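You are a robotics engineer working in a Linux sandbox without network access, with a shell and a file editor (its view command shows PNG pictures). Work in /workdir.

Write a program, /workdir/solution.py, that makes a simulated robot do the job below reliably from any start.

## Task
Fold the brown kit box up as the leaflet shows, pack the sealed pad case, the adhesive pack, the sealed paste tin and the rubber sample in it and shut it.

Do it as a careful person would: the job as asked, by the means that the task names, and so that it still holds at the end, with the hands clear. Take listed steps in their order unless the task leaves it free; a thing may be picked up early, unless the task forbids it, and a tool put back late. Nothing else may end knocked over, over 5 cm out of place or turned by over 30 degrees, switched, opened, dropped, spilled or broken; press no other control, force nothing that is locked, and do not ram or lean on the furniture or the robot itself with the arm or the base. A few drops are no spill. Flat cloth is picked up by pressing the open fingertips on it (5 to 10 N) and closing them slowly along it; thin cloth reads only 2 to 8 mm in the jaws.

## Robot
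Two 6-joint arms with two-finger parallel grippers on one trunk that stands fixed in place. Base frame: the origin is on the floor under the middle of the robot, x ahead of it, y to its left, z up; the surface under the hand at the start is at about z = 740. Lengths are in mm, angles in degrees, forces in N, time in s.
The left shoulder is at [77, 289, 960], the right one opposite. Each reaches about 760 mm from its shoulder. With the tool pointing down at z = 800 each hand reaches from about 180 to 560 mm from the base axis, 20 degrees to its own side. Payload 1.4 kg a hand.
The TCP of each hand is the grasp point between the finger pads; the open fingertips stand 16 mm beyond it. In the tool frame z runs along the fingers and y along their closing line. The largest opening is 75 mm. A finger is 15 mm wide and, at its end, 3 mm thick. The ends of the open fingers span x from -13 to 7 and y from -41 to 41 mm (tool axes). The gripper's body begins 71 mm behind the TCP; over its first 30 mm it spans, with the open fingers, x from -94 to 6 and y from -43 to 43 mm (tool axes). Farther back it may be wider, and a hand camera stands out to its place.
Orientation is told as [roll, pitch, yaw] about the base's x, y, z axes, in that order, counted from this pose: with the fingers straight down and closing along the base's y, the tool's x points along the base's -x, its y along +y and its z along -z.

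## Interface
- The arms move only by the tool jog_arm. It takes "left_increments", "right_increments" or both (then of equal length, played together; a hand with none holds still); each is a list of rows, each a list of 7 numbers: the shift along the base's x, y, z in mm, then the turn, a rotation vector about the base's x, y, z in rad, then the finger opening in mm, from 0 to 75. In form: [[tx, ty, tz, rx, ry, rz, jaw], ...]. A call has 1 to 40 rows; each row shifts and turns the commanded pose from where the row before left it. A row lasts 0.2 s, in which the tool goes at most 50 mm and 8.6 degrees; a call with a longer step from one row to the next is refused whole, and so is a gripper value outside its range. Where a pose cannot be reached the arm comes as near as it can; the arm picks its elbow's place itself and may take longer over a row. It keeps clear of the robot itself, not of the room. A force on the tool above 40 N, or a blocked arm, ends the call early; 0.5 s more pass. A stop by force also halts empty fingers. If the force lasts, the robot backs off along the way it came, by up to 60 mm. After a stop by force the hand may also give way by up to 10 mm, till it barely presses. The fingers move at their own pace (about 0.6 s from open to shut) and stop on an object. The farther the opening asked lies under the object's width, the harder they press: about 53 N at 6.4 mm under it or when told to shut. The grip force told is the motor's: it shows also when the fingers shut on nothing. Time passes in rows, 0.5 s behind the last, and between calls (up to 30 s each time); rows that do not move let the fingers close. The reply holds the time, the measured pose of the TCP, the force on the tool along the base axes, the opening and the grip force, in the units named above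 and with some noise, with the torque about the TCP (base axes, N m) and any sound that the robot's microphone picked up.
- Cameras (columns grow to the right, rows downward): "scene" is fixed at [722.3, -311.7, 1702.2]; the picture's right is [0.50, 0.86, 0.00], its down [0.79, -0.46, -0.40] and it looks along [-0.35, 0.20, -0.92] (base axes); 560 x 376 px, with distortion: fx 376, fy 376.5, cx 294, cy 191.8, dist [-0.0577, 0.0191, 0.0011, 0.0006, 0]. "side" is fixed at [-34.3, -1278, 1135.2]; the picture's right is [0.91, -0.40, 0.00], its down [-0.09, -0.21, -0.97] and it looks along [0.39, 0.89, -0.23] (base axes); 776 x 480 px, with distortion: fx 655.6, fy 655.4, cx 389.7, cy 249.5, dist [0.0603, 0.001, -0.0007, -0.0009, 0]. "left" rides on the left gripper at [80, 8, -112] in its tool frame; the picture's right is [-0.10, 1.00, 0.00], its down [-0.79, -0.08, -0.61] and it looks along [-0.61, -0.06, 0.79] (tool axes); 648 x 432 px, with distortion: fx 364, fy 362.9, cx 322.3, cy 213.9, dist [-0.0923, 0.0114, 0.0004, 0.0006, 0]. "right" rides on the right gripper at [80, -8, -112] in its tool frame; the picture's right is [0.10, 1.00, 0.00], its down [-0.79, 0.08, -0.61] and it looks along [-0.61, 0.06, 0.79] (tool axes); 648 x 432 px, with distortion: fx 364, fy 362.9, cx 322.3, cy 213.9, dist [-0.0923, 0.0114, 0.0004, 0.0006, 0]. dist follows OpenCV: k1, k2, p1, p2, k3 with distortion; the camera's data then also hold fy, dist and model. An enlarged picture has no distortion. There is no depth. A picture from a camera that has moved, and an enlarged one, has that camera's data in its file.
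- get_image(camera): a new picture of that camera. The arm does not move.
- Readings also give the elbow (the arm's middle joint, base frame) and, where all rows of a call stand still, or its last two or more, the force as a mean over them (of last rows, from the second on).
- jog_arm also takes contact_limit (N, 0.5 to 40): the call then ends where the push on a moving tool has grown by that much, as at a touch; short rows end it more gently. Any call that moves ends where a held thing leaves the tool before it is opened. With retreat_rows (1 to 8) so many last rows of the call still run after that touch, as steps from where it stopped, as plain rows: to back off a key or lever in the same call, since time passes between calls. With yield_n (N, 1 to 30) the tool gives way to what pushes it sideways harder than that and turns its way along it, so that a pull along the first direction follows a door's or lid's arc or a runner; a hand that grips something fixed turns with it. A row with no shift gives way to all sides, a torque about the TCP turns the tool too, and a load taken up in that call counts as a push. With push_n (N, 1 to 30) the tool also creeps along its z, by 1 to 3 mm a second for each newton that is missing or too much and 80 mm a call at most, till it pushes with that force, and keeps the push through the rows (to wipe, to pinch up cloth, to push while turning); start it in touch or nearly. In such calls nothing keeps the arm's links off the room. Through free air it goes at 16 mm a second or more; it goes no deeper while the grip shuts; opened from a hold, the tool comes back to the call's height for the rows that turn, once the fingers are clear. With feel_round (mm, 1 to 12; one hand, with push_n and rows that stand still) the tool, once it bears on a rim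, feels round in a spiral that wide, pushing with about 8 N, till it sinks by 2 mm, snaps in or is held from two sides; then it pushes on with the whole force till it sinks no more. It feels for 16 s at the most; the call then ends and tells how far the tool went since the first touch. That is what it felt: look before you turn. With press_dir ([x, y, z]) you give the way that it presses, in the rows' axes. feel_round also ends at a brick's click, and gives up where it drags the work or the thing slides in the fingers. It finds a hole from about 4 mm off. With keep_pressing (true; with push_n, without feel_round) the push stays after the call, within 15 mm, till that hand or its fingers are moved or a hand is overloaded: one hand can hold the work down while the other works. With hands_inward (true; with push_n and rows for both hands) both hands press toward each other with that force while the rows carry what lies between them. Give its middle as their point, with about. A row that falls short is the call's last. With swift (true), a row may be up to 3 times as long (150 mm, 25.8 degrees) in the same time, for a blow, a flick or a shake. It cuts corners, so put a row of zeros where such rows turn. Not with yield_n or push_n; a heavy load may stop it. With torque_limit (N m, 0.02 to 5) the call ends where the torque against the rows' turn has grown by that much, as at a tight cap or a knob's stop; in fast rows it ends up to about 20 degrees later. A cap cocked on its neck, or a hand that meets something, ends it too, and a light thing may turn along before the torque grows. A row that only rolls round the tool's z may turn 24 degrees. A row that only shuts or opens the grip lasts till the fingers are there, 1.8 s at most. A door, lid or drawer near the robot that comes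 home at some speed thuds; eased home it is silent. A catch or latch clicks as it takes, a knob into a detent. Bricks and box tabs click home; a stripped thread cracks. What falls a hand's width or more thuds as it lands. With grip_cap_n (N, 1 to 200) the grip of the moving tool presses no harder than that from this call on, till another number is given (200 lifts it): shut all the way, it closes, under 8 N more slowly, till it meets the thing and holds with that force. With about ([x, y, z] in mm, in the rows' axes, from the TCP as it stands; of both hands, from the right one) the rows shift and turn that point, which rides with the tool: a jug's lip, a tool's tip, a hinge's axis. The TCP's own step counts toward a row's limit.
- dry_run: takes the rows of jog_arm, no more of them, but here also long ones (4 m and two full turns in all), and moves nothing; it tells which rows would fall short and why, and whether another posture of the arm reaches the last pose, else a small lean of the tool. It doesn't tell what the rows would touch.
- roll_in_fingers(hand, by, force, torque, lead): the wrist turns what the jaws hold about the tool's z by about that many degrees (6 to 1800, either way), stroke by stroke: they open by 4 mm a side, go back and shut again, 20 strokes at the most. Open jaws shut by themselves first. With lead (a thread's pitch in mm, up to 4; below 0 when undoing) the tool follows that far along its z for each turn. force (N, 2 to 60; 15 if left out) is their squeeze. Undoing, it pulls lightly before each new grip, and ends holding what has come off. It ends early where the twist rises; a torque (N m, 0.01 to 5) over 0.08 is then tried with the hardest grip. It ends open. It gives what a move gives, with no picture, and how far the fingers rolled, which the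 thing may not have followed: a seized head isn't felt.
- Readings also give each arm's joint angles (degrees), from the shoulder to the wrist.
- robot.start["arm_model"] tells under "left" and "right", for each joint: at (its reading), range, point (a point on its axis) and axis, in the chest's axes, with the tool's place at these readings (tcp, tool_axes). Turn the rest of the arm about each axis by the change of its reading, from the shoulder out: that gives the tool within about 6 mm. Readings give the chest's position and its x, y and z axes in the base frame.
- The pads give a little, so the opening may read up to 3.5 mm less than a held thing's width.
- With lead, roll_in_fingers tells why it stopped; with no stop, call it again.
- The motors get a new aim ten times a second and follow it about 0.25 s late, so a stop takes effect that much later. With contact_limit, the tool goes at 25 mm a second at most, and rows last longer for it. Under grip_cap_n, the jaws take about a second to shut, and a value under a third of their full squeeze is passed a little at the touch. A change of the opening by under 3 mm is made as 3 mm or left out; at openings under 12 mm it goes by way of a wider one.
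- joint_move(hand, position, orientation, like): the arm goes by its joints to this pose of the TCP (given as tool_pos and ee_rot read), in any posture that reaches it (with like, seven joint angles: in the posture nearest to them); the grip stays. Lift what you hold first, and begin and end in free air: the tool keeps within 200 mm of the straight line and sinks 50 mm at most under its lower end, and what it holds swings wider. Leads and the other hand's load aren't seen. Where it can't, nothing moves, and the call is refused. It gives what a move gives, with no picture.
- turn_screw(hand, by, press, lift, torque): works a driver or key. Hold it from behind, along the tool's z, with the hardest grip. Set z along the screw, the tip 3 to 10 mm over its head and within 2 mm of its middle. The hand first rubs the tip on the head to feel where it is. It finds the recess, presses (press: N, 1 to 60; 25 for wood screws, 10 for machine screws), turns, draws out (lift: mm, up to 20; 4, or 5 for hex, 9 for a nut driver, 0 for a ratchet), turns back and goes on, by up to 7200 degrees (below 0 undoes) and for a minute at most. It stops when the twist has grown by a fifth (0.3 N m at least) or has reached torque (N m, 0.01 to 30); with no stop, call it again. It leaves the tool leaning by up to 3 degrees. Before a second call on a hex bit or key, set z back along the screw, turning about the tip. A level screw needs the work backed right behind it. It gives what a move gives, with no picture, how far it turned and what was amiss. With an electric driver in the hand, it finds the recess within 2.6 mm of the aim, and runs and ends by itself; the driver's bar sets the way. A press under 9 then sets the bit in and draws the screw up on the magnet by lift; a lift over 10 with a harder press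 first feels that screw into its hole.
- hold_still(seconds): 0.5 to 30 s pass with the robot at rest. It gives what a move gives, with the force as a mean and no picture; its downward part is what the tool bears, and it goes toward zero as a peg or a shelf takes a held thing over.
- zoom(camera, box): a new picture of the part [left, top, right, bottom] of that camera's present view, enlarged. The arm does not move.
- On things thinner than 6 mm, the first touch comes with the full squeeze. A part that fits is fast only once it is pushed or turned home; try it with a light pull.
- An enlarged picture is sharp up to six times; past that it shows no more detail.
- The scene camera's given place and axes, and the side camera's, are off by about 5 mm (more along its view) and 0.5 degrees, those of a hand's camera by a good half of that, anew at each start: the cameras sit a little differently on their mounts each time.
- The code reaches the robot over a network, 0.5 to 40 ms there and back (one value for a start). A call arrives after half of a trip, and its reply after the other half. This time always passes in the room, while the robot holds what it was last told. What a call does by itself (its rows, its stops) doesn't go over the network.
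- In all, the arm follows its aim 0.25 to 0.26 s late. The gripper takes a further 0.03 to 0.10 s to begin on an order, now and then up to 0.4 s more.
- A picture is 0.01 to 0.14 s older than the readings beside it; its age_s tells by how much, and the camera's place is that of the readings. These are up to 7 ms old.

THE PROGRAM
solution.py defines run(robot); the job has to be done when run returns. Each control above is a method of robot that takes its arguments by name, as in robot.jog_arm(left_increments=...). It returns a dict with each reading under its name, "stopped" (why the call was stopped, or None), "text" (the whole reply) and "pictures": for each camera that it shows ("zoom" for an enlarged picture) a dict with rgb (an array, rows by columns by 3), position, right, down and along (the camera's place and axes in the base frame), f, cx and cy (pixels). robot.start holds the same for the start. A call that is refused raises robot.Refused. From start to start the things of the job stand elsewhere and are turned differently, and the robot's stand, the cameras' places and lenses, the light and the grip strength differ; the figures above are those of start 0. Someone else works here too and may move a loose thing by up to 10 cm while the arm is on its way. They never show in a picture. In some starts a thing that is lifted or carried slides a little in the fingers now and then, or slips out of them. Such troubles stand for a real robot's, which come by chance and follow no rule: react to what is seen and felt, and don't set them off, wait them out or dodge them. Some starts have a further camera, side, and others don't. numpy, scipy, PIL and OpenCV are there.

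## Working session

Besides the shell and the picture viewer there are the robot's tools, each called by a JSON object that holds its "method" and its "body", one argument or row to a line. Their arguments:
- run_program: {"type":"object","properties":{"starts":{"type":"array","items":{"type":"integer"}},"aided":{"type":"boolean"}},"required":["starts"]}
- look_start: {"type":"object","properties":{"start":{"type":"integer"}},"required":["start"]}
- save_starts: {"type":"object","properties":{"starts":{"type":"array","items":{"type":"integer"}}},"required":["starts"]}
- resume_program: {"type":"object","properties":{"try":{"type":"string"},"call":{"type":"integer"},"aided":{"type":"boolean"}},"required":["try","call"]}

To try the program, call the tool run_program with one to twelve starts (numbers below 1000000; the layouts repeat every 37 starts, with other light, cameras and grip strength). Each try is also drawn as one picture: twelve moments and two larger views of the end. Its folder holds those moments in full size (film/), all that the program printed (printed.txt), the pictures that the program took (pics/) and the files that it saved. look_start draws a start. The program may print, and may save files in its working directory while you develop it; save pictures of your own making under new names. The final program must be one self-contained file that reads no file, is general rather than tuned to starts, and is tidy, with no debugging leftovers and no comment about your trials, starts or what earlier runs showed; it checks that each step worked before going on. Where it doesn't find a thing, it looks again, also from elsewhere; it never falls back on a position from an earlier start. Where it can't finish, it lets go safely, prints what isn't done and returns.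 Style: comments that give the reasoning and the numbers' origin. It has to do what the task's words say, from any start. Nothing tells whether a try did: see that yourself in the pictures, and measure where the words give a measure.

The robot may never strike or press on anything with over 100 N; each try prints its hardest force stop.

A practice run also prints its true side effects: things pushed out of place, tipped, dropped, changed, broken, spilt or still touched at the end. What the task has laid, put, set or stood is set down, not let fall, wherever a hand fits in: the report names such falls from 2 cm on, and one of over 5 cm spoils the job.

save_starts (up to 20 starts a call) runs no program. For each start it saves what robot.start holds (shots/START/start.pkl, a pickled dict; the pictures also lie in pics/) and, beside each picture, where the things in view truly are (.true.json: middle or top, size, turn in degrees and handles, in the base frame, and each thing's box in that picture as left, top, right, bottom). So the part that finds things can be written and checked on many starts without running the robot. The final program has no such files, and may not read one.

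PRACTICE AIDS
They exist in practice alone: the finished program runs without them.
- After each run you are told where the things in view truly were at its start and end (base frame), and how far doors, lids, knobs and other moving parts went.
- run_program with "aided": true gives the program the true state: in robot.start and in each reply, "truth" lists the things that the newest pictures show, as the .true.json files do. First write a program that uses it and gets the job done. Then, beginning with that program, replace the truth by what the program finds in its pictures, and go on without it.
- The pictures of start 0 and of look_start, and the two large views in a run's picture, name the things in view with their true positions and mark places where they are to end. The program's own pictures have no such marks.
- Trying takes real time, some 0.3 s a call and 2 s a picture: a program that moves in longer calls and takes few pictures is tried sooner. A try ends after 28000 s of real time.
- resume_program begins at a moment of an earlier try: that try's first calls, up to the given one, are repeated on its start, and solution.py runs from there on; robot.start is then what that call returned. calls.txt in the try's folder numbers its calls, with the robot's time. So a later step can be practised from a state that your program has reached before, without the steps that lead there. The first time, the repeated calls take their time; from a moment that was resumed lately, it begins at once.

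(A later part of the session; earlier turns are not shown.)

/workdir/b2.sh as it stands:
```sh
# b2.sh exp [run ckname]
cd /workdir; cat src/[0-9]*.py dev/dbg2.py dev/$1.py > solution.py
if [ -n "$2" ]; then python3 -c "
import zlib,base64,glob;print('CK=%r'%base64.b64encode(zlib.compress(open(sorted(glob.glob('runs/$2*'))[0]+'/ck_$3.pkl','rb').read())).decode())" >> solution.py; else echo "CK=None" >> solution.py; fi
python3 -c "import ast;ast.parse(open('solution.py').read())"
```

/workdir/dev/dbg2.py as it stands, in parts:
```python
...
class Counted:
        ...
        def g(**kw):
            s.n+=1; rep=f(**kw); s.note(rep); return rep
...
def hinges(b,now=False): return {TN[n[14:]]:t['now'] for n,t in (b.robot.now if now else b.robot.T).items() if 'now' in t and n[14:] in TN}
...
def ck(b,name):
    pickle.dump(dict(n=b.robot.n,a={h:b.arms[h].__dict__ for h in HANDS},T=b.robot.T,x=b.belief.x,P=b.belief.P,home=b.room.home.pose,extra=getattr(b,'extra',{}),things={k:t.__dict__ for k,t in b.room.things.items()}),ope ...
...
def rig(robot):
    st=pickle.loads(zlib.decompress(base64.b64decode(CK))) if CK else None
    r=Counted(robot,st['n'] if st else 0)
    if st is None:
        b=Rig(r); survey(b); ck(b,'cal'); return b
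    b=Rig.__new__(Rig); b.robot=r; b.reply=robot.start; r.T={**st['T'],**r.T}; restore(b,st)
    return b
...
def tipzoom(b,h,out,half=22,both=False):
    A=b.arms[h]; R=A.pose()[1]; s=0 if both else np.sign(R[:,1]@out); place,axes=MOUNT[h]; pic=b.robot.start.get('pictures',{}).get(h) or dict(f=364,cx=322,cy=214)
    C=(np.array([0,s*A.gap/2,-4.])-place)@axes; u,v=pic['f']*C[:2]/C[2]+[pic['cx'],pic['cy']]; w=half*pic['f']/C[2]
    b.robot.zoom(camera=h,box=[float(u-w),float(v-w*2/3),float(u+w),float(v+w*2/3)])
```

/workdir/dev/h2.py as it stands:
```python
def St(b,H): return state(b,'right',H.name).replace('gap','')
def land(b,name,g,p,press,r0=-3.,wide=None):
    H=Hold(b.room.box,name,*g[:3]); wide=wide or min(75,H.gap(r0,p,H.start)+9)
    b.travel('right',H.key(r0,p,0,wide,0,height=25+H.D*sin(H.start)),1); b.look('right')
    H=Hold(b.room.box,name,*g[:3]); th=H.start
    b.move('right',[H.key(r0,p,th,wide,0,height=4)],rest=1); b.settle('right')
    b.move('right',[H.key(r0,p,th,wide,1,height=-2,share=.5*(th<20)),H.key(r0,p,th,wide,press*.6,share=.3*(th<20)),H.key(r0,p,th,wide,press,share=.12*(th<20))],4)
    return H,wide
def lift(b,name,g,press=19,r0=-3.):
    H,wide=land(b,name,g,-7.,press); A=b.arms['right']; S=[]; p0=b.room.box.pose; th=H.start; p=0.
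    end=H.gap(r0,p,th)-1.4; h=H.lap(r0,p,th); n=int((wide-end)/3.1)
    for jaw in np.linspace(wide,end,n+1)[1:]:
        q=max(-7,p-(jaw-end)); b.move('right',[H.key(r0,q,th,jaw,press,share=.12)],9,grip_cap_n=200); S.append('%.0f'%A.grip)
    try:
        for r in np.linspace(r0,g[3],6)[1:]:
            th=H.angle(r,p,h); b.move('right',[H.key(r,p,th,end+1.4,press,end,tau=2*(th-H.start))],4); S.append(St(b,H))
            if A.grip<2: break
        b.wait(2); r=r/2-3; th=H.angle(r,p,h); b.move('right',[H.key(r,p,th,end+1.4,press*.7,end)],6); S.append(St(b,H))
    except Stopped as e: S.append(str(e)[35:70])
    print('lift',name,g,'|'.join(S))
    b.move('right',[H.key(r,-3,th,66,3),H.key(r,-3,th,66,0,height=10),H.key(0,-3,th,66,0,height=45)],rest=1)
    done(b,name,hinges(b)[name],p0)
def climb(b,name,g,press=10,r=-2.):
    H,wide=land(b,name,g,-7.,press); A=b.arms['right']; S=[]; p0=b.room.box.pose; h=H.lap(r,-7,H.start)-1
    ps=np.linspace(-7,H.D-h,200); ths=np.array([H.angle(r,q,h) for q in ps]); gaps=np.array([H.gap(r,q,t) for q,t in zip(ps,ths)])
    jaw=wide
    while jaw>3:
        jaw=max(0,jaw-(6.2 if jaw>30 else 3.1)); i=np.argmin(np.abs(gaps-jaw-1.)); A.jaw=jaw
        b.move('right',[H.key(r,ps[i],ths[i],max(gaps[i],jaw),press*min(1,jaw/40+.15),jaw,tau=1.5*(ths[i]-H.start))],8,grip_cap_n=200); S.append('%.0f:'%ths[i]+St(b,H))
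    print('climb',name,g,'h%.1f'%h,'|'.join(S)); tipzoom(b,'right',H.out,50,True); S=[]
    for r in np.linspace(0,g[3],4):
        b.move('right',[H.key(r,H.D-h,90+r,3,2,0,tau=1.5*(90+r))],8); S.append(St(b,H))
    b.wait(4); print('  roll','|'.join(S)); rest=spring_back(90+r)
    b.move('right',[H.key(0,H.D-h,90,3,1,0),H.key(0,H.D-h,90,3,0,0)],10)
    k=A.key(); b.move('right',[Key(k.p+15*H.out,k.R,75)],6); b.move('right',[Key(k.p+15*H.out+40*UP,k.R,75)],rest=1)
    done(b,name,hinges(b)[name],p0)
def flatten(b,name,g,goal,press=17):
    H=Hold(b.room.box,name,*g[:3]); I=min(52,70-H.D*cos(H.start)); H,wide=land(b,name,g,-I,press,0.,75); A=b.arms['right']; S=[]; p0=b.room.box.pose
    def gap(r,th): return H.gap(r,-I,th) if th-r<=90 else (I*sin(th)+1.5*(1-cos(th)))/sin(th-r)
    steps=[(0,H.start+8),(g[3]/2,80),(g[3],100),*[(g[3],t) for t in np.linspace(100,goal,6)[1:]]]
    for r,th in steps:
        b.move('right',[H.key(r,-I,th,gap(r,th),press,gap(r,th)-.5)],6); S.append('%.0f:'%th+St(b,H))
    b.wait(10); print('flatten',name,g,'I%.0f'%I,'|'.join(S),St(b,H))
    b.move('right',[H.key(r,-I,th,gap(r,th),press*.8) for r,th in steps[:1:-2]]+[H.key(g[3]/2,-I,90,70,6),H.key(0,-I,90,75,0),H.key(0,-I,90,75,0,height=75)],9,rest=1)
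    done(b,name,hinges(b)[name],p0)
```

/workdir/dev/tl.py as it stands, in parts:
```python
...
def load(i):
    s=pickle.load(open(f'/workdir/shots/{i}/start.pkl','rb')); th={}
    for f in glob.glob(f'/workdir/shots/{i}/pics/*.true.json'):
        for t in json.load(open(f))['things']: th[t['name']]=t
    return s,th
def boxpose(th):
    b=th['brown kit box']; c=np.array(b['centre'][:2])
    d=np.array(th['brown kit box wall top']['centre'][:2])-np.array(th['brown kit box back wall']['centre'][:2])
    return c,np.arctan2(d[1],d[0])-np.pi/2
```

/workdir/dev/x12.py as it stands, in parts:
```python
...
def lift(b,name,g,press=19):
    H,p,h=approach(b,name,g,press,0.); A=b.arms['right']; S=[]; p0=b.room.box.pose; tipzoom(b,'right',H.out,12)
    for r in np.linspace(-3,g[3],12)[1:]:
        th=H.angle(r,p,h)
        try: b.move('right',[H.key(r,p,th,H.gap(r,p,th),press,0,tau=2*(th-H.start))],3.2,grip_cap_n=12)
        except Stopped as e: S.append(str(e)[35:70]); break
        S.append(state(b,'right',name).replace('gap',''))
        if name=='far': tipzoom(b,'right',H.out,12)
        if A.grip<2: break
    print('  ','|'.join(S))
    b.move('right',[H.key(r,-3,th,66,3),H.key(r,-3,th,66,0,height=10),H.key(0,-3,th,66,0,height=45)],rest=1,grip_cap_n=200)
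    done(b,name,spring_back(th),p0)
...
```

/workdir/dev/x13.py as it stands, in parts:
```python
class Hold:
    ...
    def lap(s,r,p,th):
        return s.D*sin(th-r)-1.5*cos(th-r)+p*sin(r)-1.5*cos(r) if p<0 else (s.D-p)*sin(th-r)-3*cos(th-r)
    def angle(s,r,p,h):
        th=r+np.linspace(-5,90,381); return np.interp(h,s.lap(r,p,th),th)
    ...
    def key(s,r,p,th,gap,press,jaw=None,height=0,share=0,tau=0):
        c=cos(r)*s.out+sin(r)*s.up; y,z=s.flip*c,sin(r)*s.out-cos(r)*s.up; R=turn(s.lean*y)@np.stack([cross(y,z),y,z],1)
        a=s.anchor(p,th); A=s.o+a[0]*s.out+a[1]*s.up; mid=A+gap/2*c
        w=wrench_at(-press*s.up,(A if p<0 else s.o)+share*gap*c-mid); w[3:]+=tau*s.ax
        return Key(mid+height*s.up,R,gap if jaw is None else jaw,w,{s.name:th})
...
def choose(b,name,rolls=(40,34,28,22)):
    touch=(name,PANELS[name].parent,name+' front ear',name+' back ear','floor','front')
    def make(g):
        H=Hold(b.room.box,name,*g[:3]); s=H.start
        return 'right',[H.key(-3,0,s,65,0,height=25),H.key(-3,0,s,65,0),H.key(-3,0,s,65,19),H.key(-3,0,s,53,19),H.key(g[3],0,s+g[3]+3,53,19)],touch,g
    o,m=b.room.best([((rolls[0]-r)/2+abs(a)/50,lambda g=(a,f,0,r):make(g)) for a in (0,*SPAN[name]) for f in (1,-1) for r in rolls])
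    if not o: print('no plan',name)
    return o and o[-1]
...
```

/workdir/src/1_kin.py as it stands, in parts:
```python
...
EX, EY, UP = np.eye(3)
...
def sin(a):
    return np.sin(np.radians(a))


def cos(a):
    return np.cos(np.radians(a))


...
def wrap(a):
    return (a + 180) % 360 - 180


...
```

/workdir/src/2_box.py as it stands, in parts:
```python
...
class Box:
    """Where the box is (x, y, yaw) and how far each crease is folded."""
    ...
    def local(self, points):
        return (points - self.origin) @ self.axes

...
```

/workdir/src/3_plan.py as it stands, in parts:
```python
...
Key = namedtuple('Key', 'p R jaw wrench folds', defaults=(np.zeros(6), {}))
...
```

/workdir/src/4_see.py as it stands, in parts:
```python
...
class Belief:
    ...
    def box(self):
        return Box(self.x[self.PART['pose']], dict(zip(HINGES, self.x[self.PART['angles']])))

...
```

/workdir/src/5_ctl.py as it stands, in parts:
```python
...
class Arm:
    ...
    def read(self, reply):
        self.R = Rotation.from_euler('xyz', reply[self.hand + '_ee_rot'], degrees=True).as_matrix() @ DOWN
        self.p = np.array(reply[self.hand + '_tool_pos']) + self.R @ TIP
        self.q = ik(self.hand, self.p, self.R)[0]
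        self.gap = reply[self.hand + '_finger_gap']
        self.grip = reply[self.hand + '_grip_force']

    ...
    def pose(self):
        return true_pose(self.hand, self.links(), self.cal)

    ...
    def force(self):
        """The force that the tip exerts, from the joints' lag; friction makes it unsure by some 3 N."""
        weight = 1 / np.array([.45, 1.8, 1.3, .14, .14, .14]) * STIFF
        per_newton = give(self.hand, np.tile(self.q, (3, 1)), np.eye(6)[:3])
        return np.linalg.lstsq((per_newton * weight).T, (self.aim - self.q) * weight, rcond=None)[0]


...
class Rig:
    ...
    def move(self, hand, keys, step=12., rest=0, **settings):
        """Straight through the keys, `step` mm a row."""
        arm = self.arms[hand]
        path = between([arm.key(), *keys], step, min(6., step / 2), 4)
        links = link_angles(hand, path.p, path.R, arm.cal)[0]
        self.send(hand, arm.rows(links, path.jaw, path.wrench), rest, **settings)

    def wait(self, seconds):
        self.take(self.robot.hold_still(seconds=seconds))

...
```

{"method": "resume_program", "body": {
  "try": "045_start16",
  "call": 106,
  "aided": true
}}

```text
start 16: the program crashed; ended at 226 s after 62 calls; force stops 0; side effects: none; picture: runs/046_start16/film.png
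truly, at the start (base frame, mm): brown kit box middle [397.0, -194.0, 741.0], turned 180.0 degrees; sealed pad case middle [445.0, 61.0, 749.0], turned 17.0 degrees; brown kit box inside top [397.0, -196.0, 743.0], turned 180.0 degrees; adhesive pack middle [576.0, 88.0, 750.0], turned 80.0 degrees; sealed paste tin middle [350.0, 85.0, 749.0], turned 73.0 degrees; rubber sample middle [282.0, 67.0, 749.0], turned 94.0 degrees; brown kit box right side middle [279.0, -194.0, 741.0], turned to 0.0 degrees (shut 90.0, open 0.0); brown kit box back wall middle [396.0, -308.0, 741.0], turned to -0.0 degrees (shut 90.0, open 0.0); brown kit box right back ear middle [278.0, -306.0, 741.0], turned to 0.0 degrees (shut 90.0, open 0.0); brown kit box front wall middle [397.0, -81.0, 741.0], turned to -0.0 degrees (shut 90.0, open 0.0); brown kit box right front ear middle [279.0, -81.0, 741.0], turned to -0.0 degrees (shut 90.0, open 0.0); brown kit box wall top middle [397.0, -51.0, 741.0], turned to -0.0 degrees (shut 90.0, open 0.0); brown kit box left side middle [515.0, -195.0, 741.0], turned to 0.0 degrees (shut 90.0, open 0.0); brown kit box inner wall middle [397.0, -22.0, 741.0], turned to -0.0 degrees (shut 90.0, open 0.0); brown kit box left back ear middle [514.0, -307.0, 741.0], turned to 0.0 degrees (shut 90.0, open 0.0); brown kit box left front ear middle [515.0, -82.0, 741.0], turned to -0.0 degrees (shut 90.0, open 0.0)
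truly, at the end (base frame, mm): brown kit box middle [396.0, -196.0, 742.0], turned -178.0 degrees; sealed pad case middle [445.0, 61.0, 749.0], turned 17.0 degrees; brown kit box inside top [396.0, -197.0, 743.0], turned -178.0 degrees; adhesive pack middle [576.0, 88.0, 750.0], turned 80.0 degrees; sealed paste tin middle [350.0, 85.0, 749.0], turned 73.0 degrees; rubber sample middle [282.0, 67.0, 749.0], turned 94.0 degrees; brown kit box right lid wing middle [298.0, -424.0, 749.0], turned to 20.7 degrees (shut 90.0, open 0.0); brown kit box right back ear middle [282.0, -312.0, 742.0], turned to 0.1 degrees (shut 90.0, open 0.0); brown kit box lid middle [404.0, -417.0, 741.0], turned to 0.0 degrees (shut 90.0, open 0.0); brown kit box lid flap middle [407.0, -520.0, 742.0], turned to 0.4 degrees (shut 90.0, open 0.0); brown kit box back wall middle [400.0, -309.0, 742.0], turned to -0.0 degrees (shut 90.0, open 0.0); bored stopper middle [380.0, -618.0, 762.0], turned -90.0 degrees; brown kit box left lid wing middle [511.0, -416.0, 742.0], turned to 0.2 degrees (shut 90.0, open 0.0); brown kit box right side middle [278.0, -200.0, 742.0], turned to 0.5 degrees (shut 90.0, open 0.0); ageing tube middle [465.0, -618.0, 803.0], turned -90.0 degrees; bored stopper middle [380.0, -688.0, 762.0], turned -90.0 degrees
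truly, parts that move: brown kit box right side turns from 90 (shut) to 0 (open) degrees: 0 at the start, 0 to 0.5 on the way, 0.5 at the end; brown kit box back wall turns from 90 (shut) to 0 (open) degrees: -0 at the start, -0.5 to 0.1 on the way, -0 at the end; brown kit box right back ear turns from 90 (shut) to 0 (open) degrees: 0 at the start, 0 to 0.1 on the way, 0.1 at the end; brown kit box front wall turns from 90 (shut) to 0 (open) degrees: -0 at the start, -0 to 0.5 on the way, 0.3 at the end; brown kit box right front ear turns from 90 (shut) to 0 (open) degrees: -0 at the start, -0 to 0.1 on the way, 0.1 at the end; brown kit box wall top turns from 90 (shut) to 0 (open) degrees: -0 at the start, -0 to -0 on the way, -0 at the end; brown kit box left side turns from 90 (shut) to 0 (open) degrees: 0 at the start, 0 to 37.1 on the way, 14.1 at the end; brown kit box inner wall turns from 90 (shut) to 0 (open) degrees: -0 at the start, -0 to -0 on the way, -0 at the end
lift far (0, -1, 0, 28) 0|0|0|8|6|r3 i2,-0 52.2 g6 F13 a13|r9 i2,-0 51.8 g4 F12 a20|r15 i3,0 51.8 g3 F11 a26|r21 i4,0 51.5 g2 F11 a32|r27 i4,0 51.5 g2 F11 a37|r11 i2,-0 52.2 g6 F15 a14
   set nw=13 far=14 [-1.6  0.4  0.3] t174
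lift far wing (0, 1, 0, 28) 0|0|1|8|8|r3 i2,-0 44.5 g7 F13 a7|r9 i2,0 44.5 g7 F13 a13|r15 i2,0 42.9 g0 F12 a0|r4 i2,-0 43.2 g0 F15 a0
   set nw=13 far=14 [-0.   0.2 -0.4] t204
Traceback (most recent call last):
  File "solution.py", line 1192, in run
    climb(b,name,choose(b,name)); ck(b,name.replace(' ',''))
    ~~~~~^^^^^^^^^^^^^^^^^^^^^^^
  File "solution.py", line 1171, in climb
    b.move('right',[H.key(r,ps[i],ths[i],max(gaps[i],jaw),press*min(1,jaw/40+.15),jaw,tau=1.5*(ths[i]-H.start))],8,grip_cap_n=200); S.append('%.0f:'%ths[i]+St(b,H))
    ~~~~~~^^^^^^^^^^^^^^^^^^^^^^^^^^^^^^^^^^^^^^^^^^^^^^^^^^^^^^^^^^^^^^^^^^^^^^^^^^^^^^^^^^^^^^^^^^^^^^^^^^^^^^^^^^^^^^^^^^^^^^^^
  File "solution.py", line 791, in move
    self.send(hand, arm.rows(links, path.jaw, path.wrench), rest, **settings)
    ~~~~~~~~~^^^^^^^^^^^^^^^^^^^^^^^^^^^^^^^^^^^^^^^^^^^^^^^^^^^^^^^^^^^^^^^^
  File "solution.py", line 1083, in _s
    try: _send(b,h,*a,**k)
         ~~~~~^^^^^^^^^^^^
  File "solution.py", line 784, in send
    raise Stopped(f"{hand} hand: {self.reply['stopped'] or short[0]}")
<run_path>.Stopped: right hand: stopped in row 1 (right hand): the held thing left the tool; the commanded pose is now the measured one
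```

```bash
cd /workdir
python3 - <<'E'
s=open('dev/h2.py').read()
s=s.replace("""    for jaw in np.linspace(wide,end,n+1)[1:]:
        q=max(-7,p-(jaw-end)); b.move('right',[H.key(r0,q,th,jaw,press,share=.12)],9,grip_cap_n=200); S.append('%.0f'%A.grip)
""","""    A.jaw=end; b.move('right',[H.key(r0,p-2,th,end+1.4,press,end,share=.12)],3,rest=3,grip_cap_n=20); S.append(St(b,H))
""").replace("H.key(0,-3,th,66,0,height=45)],rest=1)","H.key(0,-3,th,66,0,height=45)],rest=1,grip_cap_n=200)")
a=s.index("def climb"); c=s.index("def flatten")
s=s[:a]+'''def climb(b,name,g,press=11,r=-2.):
    H,wide=land(b,name,g,-7.,press); A=b.arms['right']; S=[]; p0=b.room.box.pose; h=H.lap(r,-7,H.start)-1
    top=H.D-(h+3*cos(42))/sin(42); ps=np.linspace(-7,top,100); ths=np.array([H.angle(r,q,h) for q in ps])
    ps,ths=np.r_[ps,[top]*50],np.r_[ths,np.linspace(ths[-1],90+r,50)]; gaps=np.array([H.gap(r,q,t) for q,t in zip(ps,ths)])
    jaw=wide
    try:
        while jaw>3:
            jaw=max(0,jaw-(6.2 if jaw>36 else 3.1)); i=np.argmin(np.abs(gaps-jaw-1.)); A.jaw=jaw
            b.move('right',[H.key(r,ps[i],ths[i],max(gaps[i],jaw),press,jaw,tau=1.5*(ths[i]-H.start))],8,grip_cap_n=200); S.append('%.0f:'%ths[i]+St(b,H))
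    except Stopped as e: S.append(str(e)[35:70]+St(b,H))
    print('climb',name,g,'h%.1f'%h,'|'.join(S)); tipzoom(b,'right',H.out,50,True); S=[]
    if hinges(b)[name]>60:
        for r in np.linspace(0,g[3],4):
            b.move('right',[H.key(r,top,90+r,3,3,0,tau=1.5*(90+r))],8); S.append(St(b,H))
        b.wait(4); print('  roll','|'.join(S))
        b.move('right',[H.key(0,top,90,3,1,0),H.key(0,top,90,3,0,0)],10)
    k=A.key(); b.move('right',[Key(k.p+15*H.out,k.R,75)],6); b.move('right',[Key(k.p+15*H.out+40*UP,k.R,75)],rest=1)
    done(b,name,hinges(b)[name],p0)
'''+s[c:]
s+='''
_done=done
def done(b,*a): _done(b,*a); ck(b,'n%d'%b.robot.n)
'''
open('dev/h2.py','w').write(s)
E
cat dev/h1.py dev/h2.py > dev/x13.py; cat >> dev/x13.py <<'E'
def run(robot):
    b=rig(robot)
    lift(b,'far wing',choose(b,'far wing')); lift(b,'far',choose(b,'far'))
    for name in ('near wing','far'):
        climb(b,name,choose(b,name))
        if hinges(b)[name]>45: flatten(b,name,choose(b,name),170 if 'wing' in name else 142)
E
sh b2.sh x13 045 s1
```

```text
(no output)
```

{"method": "resume_program", "body": {
  "try": "045_start16",
  "call": 106,
  "aided": true
}}

```text
start 16: the program ran to its end; ended at 255 s after 81 calls; force stops 0; side effects: none; picture: runs/047_start16/film.png
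truly, at the start (base frame, mm): brown kit box middle [397.0, -194.0, 741.0], turned 180.0 degrees; sealed pad case middle [445.0, 61.0, 749.0], turned 17.0 degrees; brown kit box inside top [397.0, -196.0, 743.0], turned 180.0 degrees; adhesive pack middle [576.0, 88.0, 750.0], turned 80.0 degrees; sealed paste tin middle [350.0, 85.0, 749.0], turned 73.0 degrees; rubber sample middle [282.0, 67.0, 749.0], turned 94.0 degrees; brown kit box right side middle [279.0, -194.0, 741.0], turned to 0.0 degrees (shut 90.0, open 0.0); brown kit box back wall middle [396.0, -308.0, 741.0], turned to -0.0 degrees (shut 90.0, open 0.0); brown kit box right back ear middle [278.0, -306.0, 741.0], turned to 0.0 degrees (shut 90.0, open 0.0); brown kit box front wall middle [397.0, -81.0, 741.0], turned to -0.0 degrees (shut 90.0, open 0.0); brown kit box right front ear middle [279.0, -81.0, 741.0], turned to -0.0 degrees (shut 90.0, open 0.0); brown kit box wall top middle [397.0, -51.0, 741.0], turned to -0.0 degrees (shut 90.0, open 0.0); brown kit box left side middle [515.0, -195.0, 741.0], turned to 0.0 degrees (shut 90.0, open 0.0); brown kit box inner wall middle [397.0, -22.0, 741.0], turned to -0.0 degrees (shut 90.0, open 0.0); brown kit box left back ear middle [514.0, -307.0, 741.0], turned to 0.0 degrees (shut 90.0, open 0.0); brown kit box left front ear middle [515.0, -82.0, 741.0], turned to -0.0 degrees (shut 90.0, open 0.0)
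truly, at the end (base frame, mm): brown kit box middle [398.0, -197.0, 742.0], turned -178.0 degrees; sealed pad case middle [445.0, 61.0, 749.0], turned 17.0 degrees; brown kit box inside top [398.0, -199.0, 743.0], turned -178.0 degrees; adhesive pack middle [576.0, 88.0, 750.0], turned 80.0 degrees; sealed paste tin middle [350.0, 85.0, 749.0], turned 73.0 degrees; rubber sample middle [282.0, 67.0, 749.0], turned 94.0 degrees; brown kit box back wall middle [401.0, -310.0, 742.0], turned to -0.0 degrees (shut 90.0, open 0.0); brown kit box right back ear middle [283.0, -313.0, 742.0], turned to 0.1 degrees (shut 90.0, open 0.0); brown kit box right side middle [280.0, -201.0, 742.0], turned to 0.5 degrees (shut 90.0, open 0.0); brown kit box left back ear middle [518.0, -306.0, 749.0], turned to -0.0 degrees (shut 90.0, open 0.0); brown kit box lid middle [404.0, -418.0, 741.0], turned to 0.0 degrees (shut 90.0, open 0.0); brown kit box left side middle [515.0, -194.0, 750.0], turned to 17.5 degrees (shut 90.0, open 0.0); brown kit box right lid wing middle [298.0, -425.0, 749.0], turned to 19.9 degrees (shut 90.0, open 0.0); brown kit box left lid wing middle [512.0, -419.0, 744.0], turned to 7.0 degrees (shut 90.0, open 0.0); brown kit box front wall middle [395.0, -84.0, 742.0], turned to 0.1 degrees (shut 90.0, open 0.0); brown kit box right front ear middle [277.0, -88.0, 742.0], turned to 0.1 degrees (shut 90.0, open 0.0)
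truly, parts that move: brown kit box right side turns from 90 (shut) to 0 (open) degrees: 0 at the start, 0 to 0.5 on the way, 0.5 at the end; brown kit box back wall turns from 90 (shut) to 0 (open) degrees: -0 at the start, -0.4 to 0.1 on the way, -0 at the end; brown kit box right back ear turns from 90 (shut) to 0 (open) degrees: 0 at the start, 0 to 0.1 on the way, 0.1 at the end; brown kit box front wall turns from 90 (shut) to 0 (open) degrees: -0 at the start, -0 to 0.2 on the way, 0.1 at the end; brown kit box right front ear turns from 90 (shut) to 0 (open) degrees: -0 at the start, -0 to 0.1 on the way, 0.1 at the end; brown kit box wall top turns from 90 (shut) to 0 (open) degrees: -0 at the start, -0 to -0 on the way, -0 at the end; brown kit box left side turns from 90 (shut) to 0 (open) degrees: 0 at the start, 0 to 39.1 on the way, 17.5 at the end; brown kit box inner wall turns from 90 (shut) to 0 (open) degrees: -0 at the start, -0 to -0 on the way, -0 at the end
lift far wing (0, 1, 0, 28) r-3 i4,-0 49.3 g16 F16 a1|r3 i1,0 44.8 g8 F14 a8|r9 i2,0 44.8 g8 F13 a13|r15 i2,0 44.5 g6 F12 a20|r21 i2,0 44.2 g5 F12 a25|r27 i3,0 42.6 g0 F12 a7|r11 i1,-0 43.2 g0 F16 a7
   set nw=13 far=7 fw=7 [ 0.9 -0.3  0. ] t166
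CK n125 125
lift far (0, -1, 0, 28) r-3 i1,-1 52.2 g9 F15 a8|r3 i2,0 52.2 g7 F14 a14|r9 i2,-0 51.8 g6 F13 a20|r15 i2,0 51.8 g4 F11 a26|r21 i3,0 51.5 g3 F11 a32|r27 i4,0 51.2 g2 F10 a39|r11 i1,0 51.8 g5 F15 a21
   set nw=13 far=18 fw=7 [-0.7  1.4  0. ] t199
CK n146 146
climb near wing (0, -1, 0, 40) h6.7 10:r-1 i1,1 53.1 g0 F16 a13|10:r-1 i1,1 48.3 g6 F15 a13|11:r-1 i-3,2 42.6 g7 F8 a13|13:r-2 i-8,4 35.5 g6 F6 a16|15:r-2 i-10,5 33.3 g9 F6 a17|16:r-2 i-13,5 30.7 g8 F6 a18|18:r-2 i-15,7 27.5 g10 F6 a20|21:r-2 i-17,9 25.0 g14 F6 a22|24:r-2 i-19,10 22.4 g13 F5 a24|28:r-2 i-21,13 19.5 g17 F2 a28|34:r-2 i-22,16 16.3 g16 F3 a33| hand): the held thing left the toor-1 i-21,24 12.8 g0 F-0 a20
   look 171 right 0.98 nw:17/20~1
   set nw=20 far=18 fw=7 [ 3.6 -1.8  2.1] t232
CK n171 171
climb far (-60, -1, 0, 28) h14.2 17:r-1 i1,1 59.5 g0 F10 a18|17:r-2 i0,1 53.8 g0 F9 a18| hand): the held thing left the toor-3 i-3,2 47.4 g6 F-0 a18
   look 187 right 0.98 nw:17/20~1
   set nw=20 far=18 fw=7 [ 1.7 -0.8 -0.1] t255
CK n187 187
```

```bash
cd /workdir
python3 - <<'E'
s=open('dev/h2.py').read()
a=s.index("def climb"); c=s.index("    print('climb'")
s=s[:a]+'''def climb(b,name,g,press=10,r=-2.):
    H,wide=land(b,name,g,-7.,press); A=b.arms['right']; S=[]; p0=b.room.box.pose; h=H.lap(r,-7,H.start)-1
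    try:
        A.jaw=0; b.move('right',[H.key(r,-1,H.start,24,press,0)],12,rest=2,grip_cap_n=200); S.append(St(b,H))
        top=(A.pose()[0]-H.o)@H.up; k=H.key(r,top,90+r,3,4,0,tau=130); b.move('right',[k],8); S.append(St(b,H))
    except Stopped as e: S.append(str(e)[35:70]+St(b,H))
'''+s[c:]
open('dev/h2.py','w').write(s)
E
cat dev/h1.py dev/h2.py > dev/x13.py; cat >> dev/x13.py <<'E'
def run(robot):
    b=rig(robot)
    for name in ('near wing','far','far wing'):
        climb(b,name,choose(b,name))
        if hinges(b)[name]>45: flatten(b,name,choose(b,name),170 if 'wing' in name else 142)
E
sh b2.sh x13 047 n146
```

```text
(no output)
```

{"method": "resume_program", "body": {
  "try": "047_start16",
  "call": 146,
  "aided": true
}}

```text
start 16: the program ran to its end; ended at 366 s after 96 calls; force stops 0; side effects: none; picture: runs/048_start16/film.png
truly, at the start (base frame, mm): brown kit box middle [397.0, -194.0, 741.0], turned 180.0 degrees; sealed pad case middle [445.0, 61.0, 749.0], turned 17.0 degrees; brown kit box inside top [397.0, -196.0, 743.0], turned 180.0 degrees; adhesive pack middle [576.0, 88.0, 750.0], turned 80.0 degrees; sealed paste tin middle [350.0, 85.0, 749.0], turned 73.0 degrees; rubber sample middle [282.0, 67.0, 749.0], turned 94.0 degrees; brown kit box right side middle [279.0, -194.0, 741.0], turned to 0.0 degrees (shut 90.0, open 0.0); brown kit box back wall middle [396.0, -308.0, 741.0], turned to -0.0 degrees (shut 90.0, open 0.0); brown kit box right back ear middle [278.0, -306.0, 741.0], turned to 0.0 degrees (shut 90.0, open 0.0); brown kit box front wall middle [397.0, -81.0, 741.0], turned to -0.0 degrees (shut 90.0, open 0.0); brown kit box right front ear middle [279.0, -81.0, 741.0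], turned to -0.0 degrees (shut 90.0, open 0.0); brown kit box wall top middle [397.0, -51.0, 741.0], turned to -0.0 degrees (shut 90.0, open 0.0); brown kit box left side middle [515.0, -195.0, 741.0], turned to 0.0 degrees (shut 90.0, open 0.0); brown kit box inner wall middle [397.0, -22.0, 741.0], turned to -0.0 degrees (shut 90.0, open 0.0); brown kit box left back ear middle [514.0, -307.0, 741.0], turned to 0.0 degrees (shut 90.0, open 0.0); brown kit box left front ear middle [515.0, -82.0, 741.0], turned to -0.0 degrees (shut 90.0, open 0.0)
truly, at the end (base frame, mm): brown kit box middle [338.0, -182.0, 742.0], turned 178.0 degrees; sealed pad case middle [445.0, 61.0, 749.0], turned 17.0 degrees; brown kit box inside top [338.0, -184.0, 743.0], turned 178.0 degrees; adhesive pack middle [576.0, 88.0, 750.0], turned 80.0 degrees; sealed paste tin middle [350.0, 85.0, 749.0], turned 73.0 degrees; rubber sample middle [282.0, 67.0, 749.0], turned 94.0 degrees; brown kit box lid middle [329.0, -403.0, 741.0], turned to 0.0 degrees (shut 90.0, open 0.0); brown kit box left lid wing middle [436.0, -411.0, 744.0], turned to 5.7 degrees (shut 90.0, open 0.0); brown kit box lid flap middle [325.0, -507.0, 742.0], turned to 0.5 degrees (shut 90.0, open 0.0); brown kit box left back ear middle [435.0, -299.0, 766.0], turned to -0.1 degrees (shut 90.0, open 0.0); brown kit box right lid wing middle [226.0, -403.0, 755.0], turned to 40.4 degrees (shut 90.0, open 0.0); brown kit box back wall middle [333.0, -295.0, 742.0], turned to -0.0 degrees (shut 90.0, open 0.0); brown kit box right back ear middle [215.0, -290.0, 742.0], turned to 0.2 degrees (shut 90.0, open 0.0); bored stopper middle [380.0, -618.0, 762.0], turned -90.0 degrees; ageing tube middle [465.0, -618.0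, 803.0], turned -90.0 degrees; brown kit box left side middle [440.0, -186.0, 766.0], turned to 66.6 degrees (shut 90.0, open 0.0)
truly, parts that move: brown kit box right side turns from 90 (shut) to 0 (open) degrees: 0 at the start, 0 to 0.5 on the way, 0.4 at the end; brown kit box back wall turns from 90 (shut) to 0 (open) degrees: -0 at the start, -0.4 to 0.1 on the way, -0 at the end; brown kit box right back ear turns from 90 (shut) to 0 (open) degrees: 0 at the start, 0 to 0.3 on the way, 0.2 at the end; brown kit box front wall turns from 90 (shut) to 0 (open) degrees: -0 at the start, -0 to 0.5 on the way, 0.1 at the end; brown kit box right front ear turns from 90 (shut) to 0 (open) degrees: -0 at the start, -0 to 0.3 on the way, 0.3 at the end; brown kit box wall top turns from 90 (shut) to 0 (open) degrees: -0 at the start, -0 to -0 on the way, -0 at the end; brown kit box left side turns from 90 (shut) to 0 (open) degrees: 0 at the start, 0 to 117.6 on the way, 66.6 at the end; brown kit box inner wall turns from 90 (shut) to 0 (open) degrees: -0 at the start, -0 to -0 on the way, -0 at the end
climb near wing (0, -1, 0, 40) h6.7 r-1 i-6,16 15.4 g55 F29 a41|r-5 i11,33 2.2 g55 F15 a84
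  roll r-3 i13,33 1.9 g55 F17 a86|r10 i21,32 1.9 g55 F15 a99|r23 i27,30 1.9 g55 F14 a112|r39 i17,26 1.9 g56 F8 a129
   set nw=75 far=18 fw=7 [-12.6   1.2   0.1] t231
CK n167 167
flatten near wing (0, -1, 0, 40) I52 81:r2 i45,1 59.8 g0 F24 a80|80:r22 i47,1 72.0 g0 F17 a79|100:r41 i47,1 61.1 g0 F14 a75|114:r42 i47,1 51.2 g0 F15 a75|128:r41 i46,1 40.0 g0 F14 a75|142:r41 i46,1 33.9 g0 F14 a75|156:r42 i46,0 25.0 g0 F15 a75|170:r42 i45,0 13.8 g0 F15 a75 r42 i45,0 13.8 g0 F16 a75
   set nw=40 far=18 fw=7 [-9.2  2.9  1.5] t274
CK n185 185
climb far (0, -1, 0, 28) h13.9 r-3 i0,31 2.2 g55 F18 a86|r-2 i2,33 2.2 g55 F3 a87
  roll r-0 i3,33 2.2 g55 F3 a89|r9 i9,33 2.2 g55 F2 a99|r18 i14,32 2.2 g55 F2 a108|r27 i19,30 2.2 g55 F1 a117
   set nw=40 far=67 fw=7 [ 4.9 -1.2  1.1] t304
CK n206 206
flatten far (0, -1, 0, 28) I49 75:r0 i48,-0 63.7 g0 F11 a60|80:r14 i49,1 70.1 g0 F10 a64|100:r28 i50,1 59.8 g0 F7 a86|108:r28 i49,1 52.2 g0 F7 a92|117:r28 i48,1 45.1 g0 F5 a98|125:r28 i47,1 41.6 g0 F6 a101|134:r28 i47,1 38.4 g0 F5 a104|142:r29 i47,1 34.9 g0 F5 a108 r29 i47,1 34.9 g0 F5 a108
   set nw=40 far=67 fw=7 [-13.8  -2.8   2. ] t342
CK n226 226
climb far wing (0, 1, 0, 34) h3.3 r1 i-27,1 0.0 g43 F7 a1|r2 i-18,1 0.0 g43 F0 a2
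   set nw=40 far=67 fw=6 [-17.2  11.7  -7.6] t364
CK n242 242
```

```bash
cd /workdir
cat dev/tl.py; python3 - <<'E'
exec(open('/workdir/dev/off.py').read())
s,th=load(0); print([ (t['name']) for t in th] if isinstance(th,list) else list(th))
for i in range(37):
    s,th=load(i); c,y=boxpose(th); B=Box([*c,wrap(np.degrees(y))]); T=th if isinstance(th,dict) else {t['name']:t for t in th}
    L=T.get('box leaflet'); l=B.local(np.array(L['middle'])) if L else None
    its=[B.local(np.array(T[n]['middle']))[:2] for n in T if n in('sealed pad case','adhesive pack','sealed paste tin','rubber sample')]
    print(i,B.pose.round(),'leaf',l if l is None else l.round(), L and round(wrap(L['turn']+90-B.pose[2])) if L and 'turn' in L else L and {k:v for k,v in L.items() if k not in('name','middle','box')},' '.join('%d,%d'%tuple(a) for a in its))
E
```

```text
import pickle,json,glob,numpy as np,cv2,sys
sys.path.insert(0,'/workdir/dev')
def load(i):
    s=pickle.load(open(f'/workdir/shots/{i}/start.pkl','rb')); th={}
    for f in glob.glob(f'/workdir/shots/{i}/pics/*.true.json'):
        for t in json.load(open(f))['things']: th[t['name']]=t
    return s,th
def boxpose(th):
    b=th['brown kit box']; c=np.array(b['centre'][:2])
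    d=np.array(th['brown kit box wall top']['centre'][:2])-np.array(th['brown kit box back wall']['centre'][:2])
    return c,np.arctan2(d[1],d[0])-np.pi/2
['brown kit box', 'sealed pad case', 'brown kit box inside', 'adhesive pack', 'sealed paste tin', 'rubber sample', 'brown kit box right side', 'brown kit box right back ear', 'brown kit box right front ear', 'brown kit box back wall', 'brown kit box inner wall', 'brown kit box front wall', 'brown kit box wall top', 'brown kit box left side', 'brown kit box right lid wing', 'brown kit box left back ear']Traceback (most recent call last):
  File "<stdin>", line 6, in <module>
KeyError: 'middle'
```

```bash
cd /workdir; python3 - <<'E'
exec(open('/workdir/dev/off.py').read())
print(load(1)[1].get('box leaflet'),load(1)[1].get('adhesive pack'))
for i in range(37):
    s,T=load(i); c,y=boxpose(T); B=Box([*c,wrap(np.degrees(y))])
    L=T.get('box leaflet'); l=B.local(np.array(L['centre']))[:2].round() if L else None
    its=[B.local(np.array(T[n]['centre']))[:2] for n in ('sealed pad case','adhesive pack','sealed paste tin','rubber sample') if n in T]
    print(i,B.pose.round(),'L',l,L and round(wrap(L.get('yaw',L.get('turn',0))+90-B.pose[2])),' '.join('%d,%d'%tuple(a) for a in its))
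E
```

```text
None {'name': 'adhesive pack', 'centre': [528.0, 100.0, 750.0], 'size': [75.0, 32.0, 20.0], 'yaw': 77.0, 'tilt': 0, 'foot_top_z': [740.0, 760.0], 'box': [311, 197, 375, 231]}
0 [ 434. -173.    2.] L None None 204,220 111,268 -74,262 2,293
1 [ 487. -228.   19.] L None None 204,196 147,295 304,237 26,314
2 [ 380. -113.   11.] L None None 125,243 149,307 -30,273 48,320
3 [410. -85.  -3.] L None None -53,283 76,311 -137,202 187,243
4 [ 342. -186.    9.] L None None -2,278 260,267 87,271 190,165
5 [ 395. -190.  -15.] L None None -33,263 66,358 -134,247 126,264
6 [435. -67. -14.] L None None -8,307 125,304 80,374 -116,299
7 [ 404. -225.  -10.] L None None 42,241 -140,258 119,316 -27,231
8 [ 367. -127.  -18.] L None None 40,286 -74,291 -192,232 -202,315
9 [ 427. -192.   13.] L None None 134,214 259,201 66,306 -2,247
10 [ 435. -178.   -4.] L None None -58,286 73,314 -35,367 213,306
11 [ 403. -174.  -35.] L None None -109,240 -23,437 -171,177 -56,334
12 [446. -69.   4.] L None None 102,240 89,338 -1,323 -59,246
13 [ 413. -274.    7.] L None None 140,201 -88,211 -106,277 50,258
14 [442. -72.  -9.] L None None 22,251 142,319 -58,256 -136,255
15 [ 440. -104.   15.] L None None 155,267 215,199 17,259 -3,342
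16 [ 397. -194.   -0.] L None None 47,255 177,282 -48,278 -116,260
17 [ 504. -156.   -3.] L None None 56,264 11,346 -92,312 184,262
18 [349. -91.   9.] L None None 162,179 205,290 -19,257 65,350
19 [ 460. -237.  -30.] L None None -166,174 -118,284 -216,271 10,364
20 [ 418. -260.   -9.] L None None 98,279 -138,265 5,250 -51,331
21 [ 432. -239.  -10.] L None None -53,295 76,256 -145,234 -153,311
22 [ 344. -228.   -1.] L None None -31,273 196,276 -98,352 111,346
23 [ 490. -192.    2.] L None None 47,255 181,266 171,356 -42,254
24 [401. -66. -16.] L None None 58,369 -102,280 -175,270 5,259
25 [ 510. -188.  -32.] L None None -79,239 -32,361 -175,154 -205,229
26 [ 443. -145.   -6.] L None None -43,256 142,294 52,249 -187,271
27 [ 498. -229.  -24.] L None None -102,249 -13,343 -184,224 -247,290
28 [410. -86.   4.] L None None 245,257 78,266 -60,249 -50,317
29 [475. -53.   4.] L None None 105,244 207,281 -14,325 -20,240
30 [528. -64. -18.] L None None 3,285 -107,253 -86,194 -177,185
31 [ 380. -146.   -4.] L None None 20,238 -110,275 186,296 104,328
32 [ 421. -223.    3.] L None None 89,246 181,321 2,306 -62,278
33 [ 395. -208.  -20.] L None None 21,266 126,356 -139,245 -223,278
34 [ 414. -182.    0.] L None None 37,248 -45,288 -124,306 65,350
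35 [ 452. -202.  -18.] L None None -155,286 128,320 -153,176 -6,321
36 [ 324. -185.   -5.] L None None 69,287 216,246 -18,265 -111,173
```

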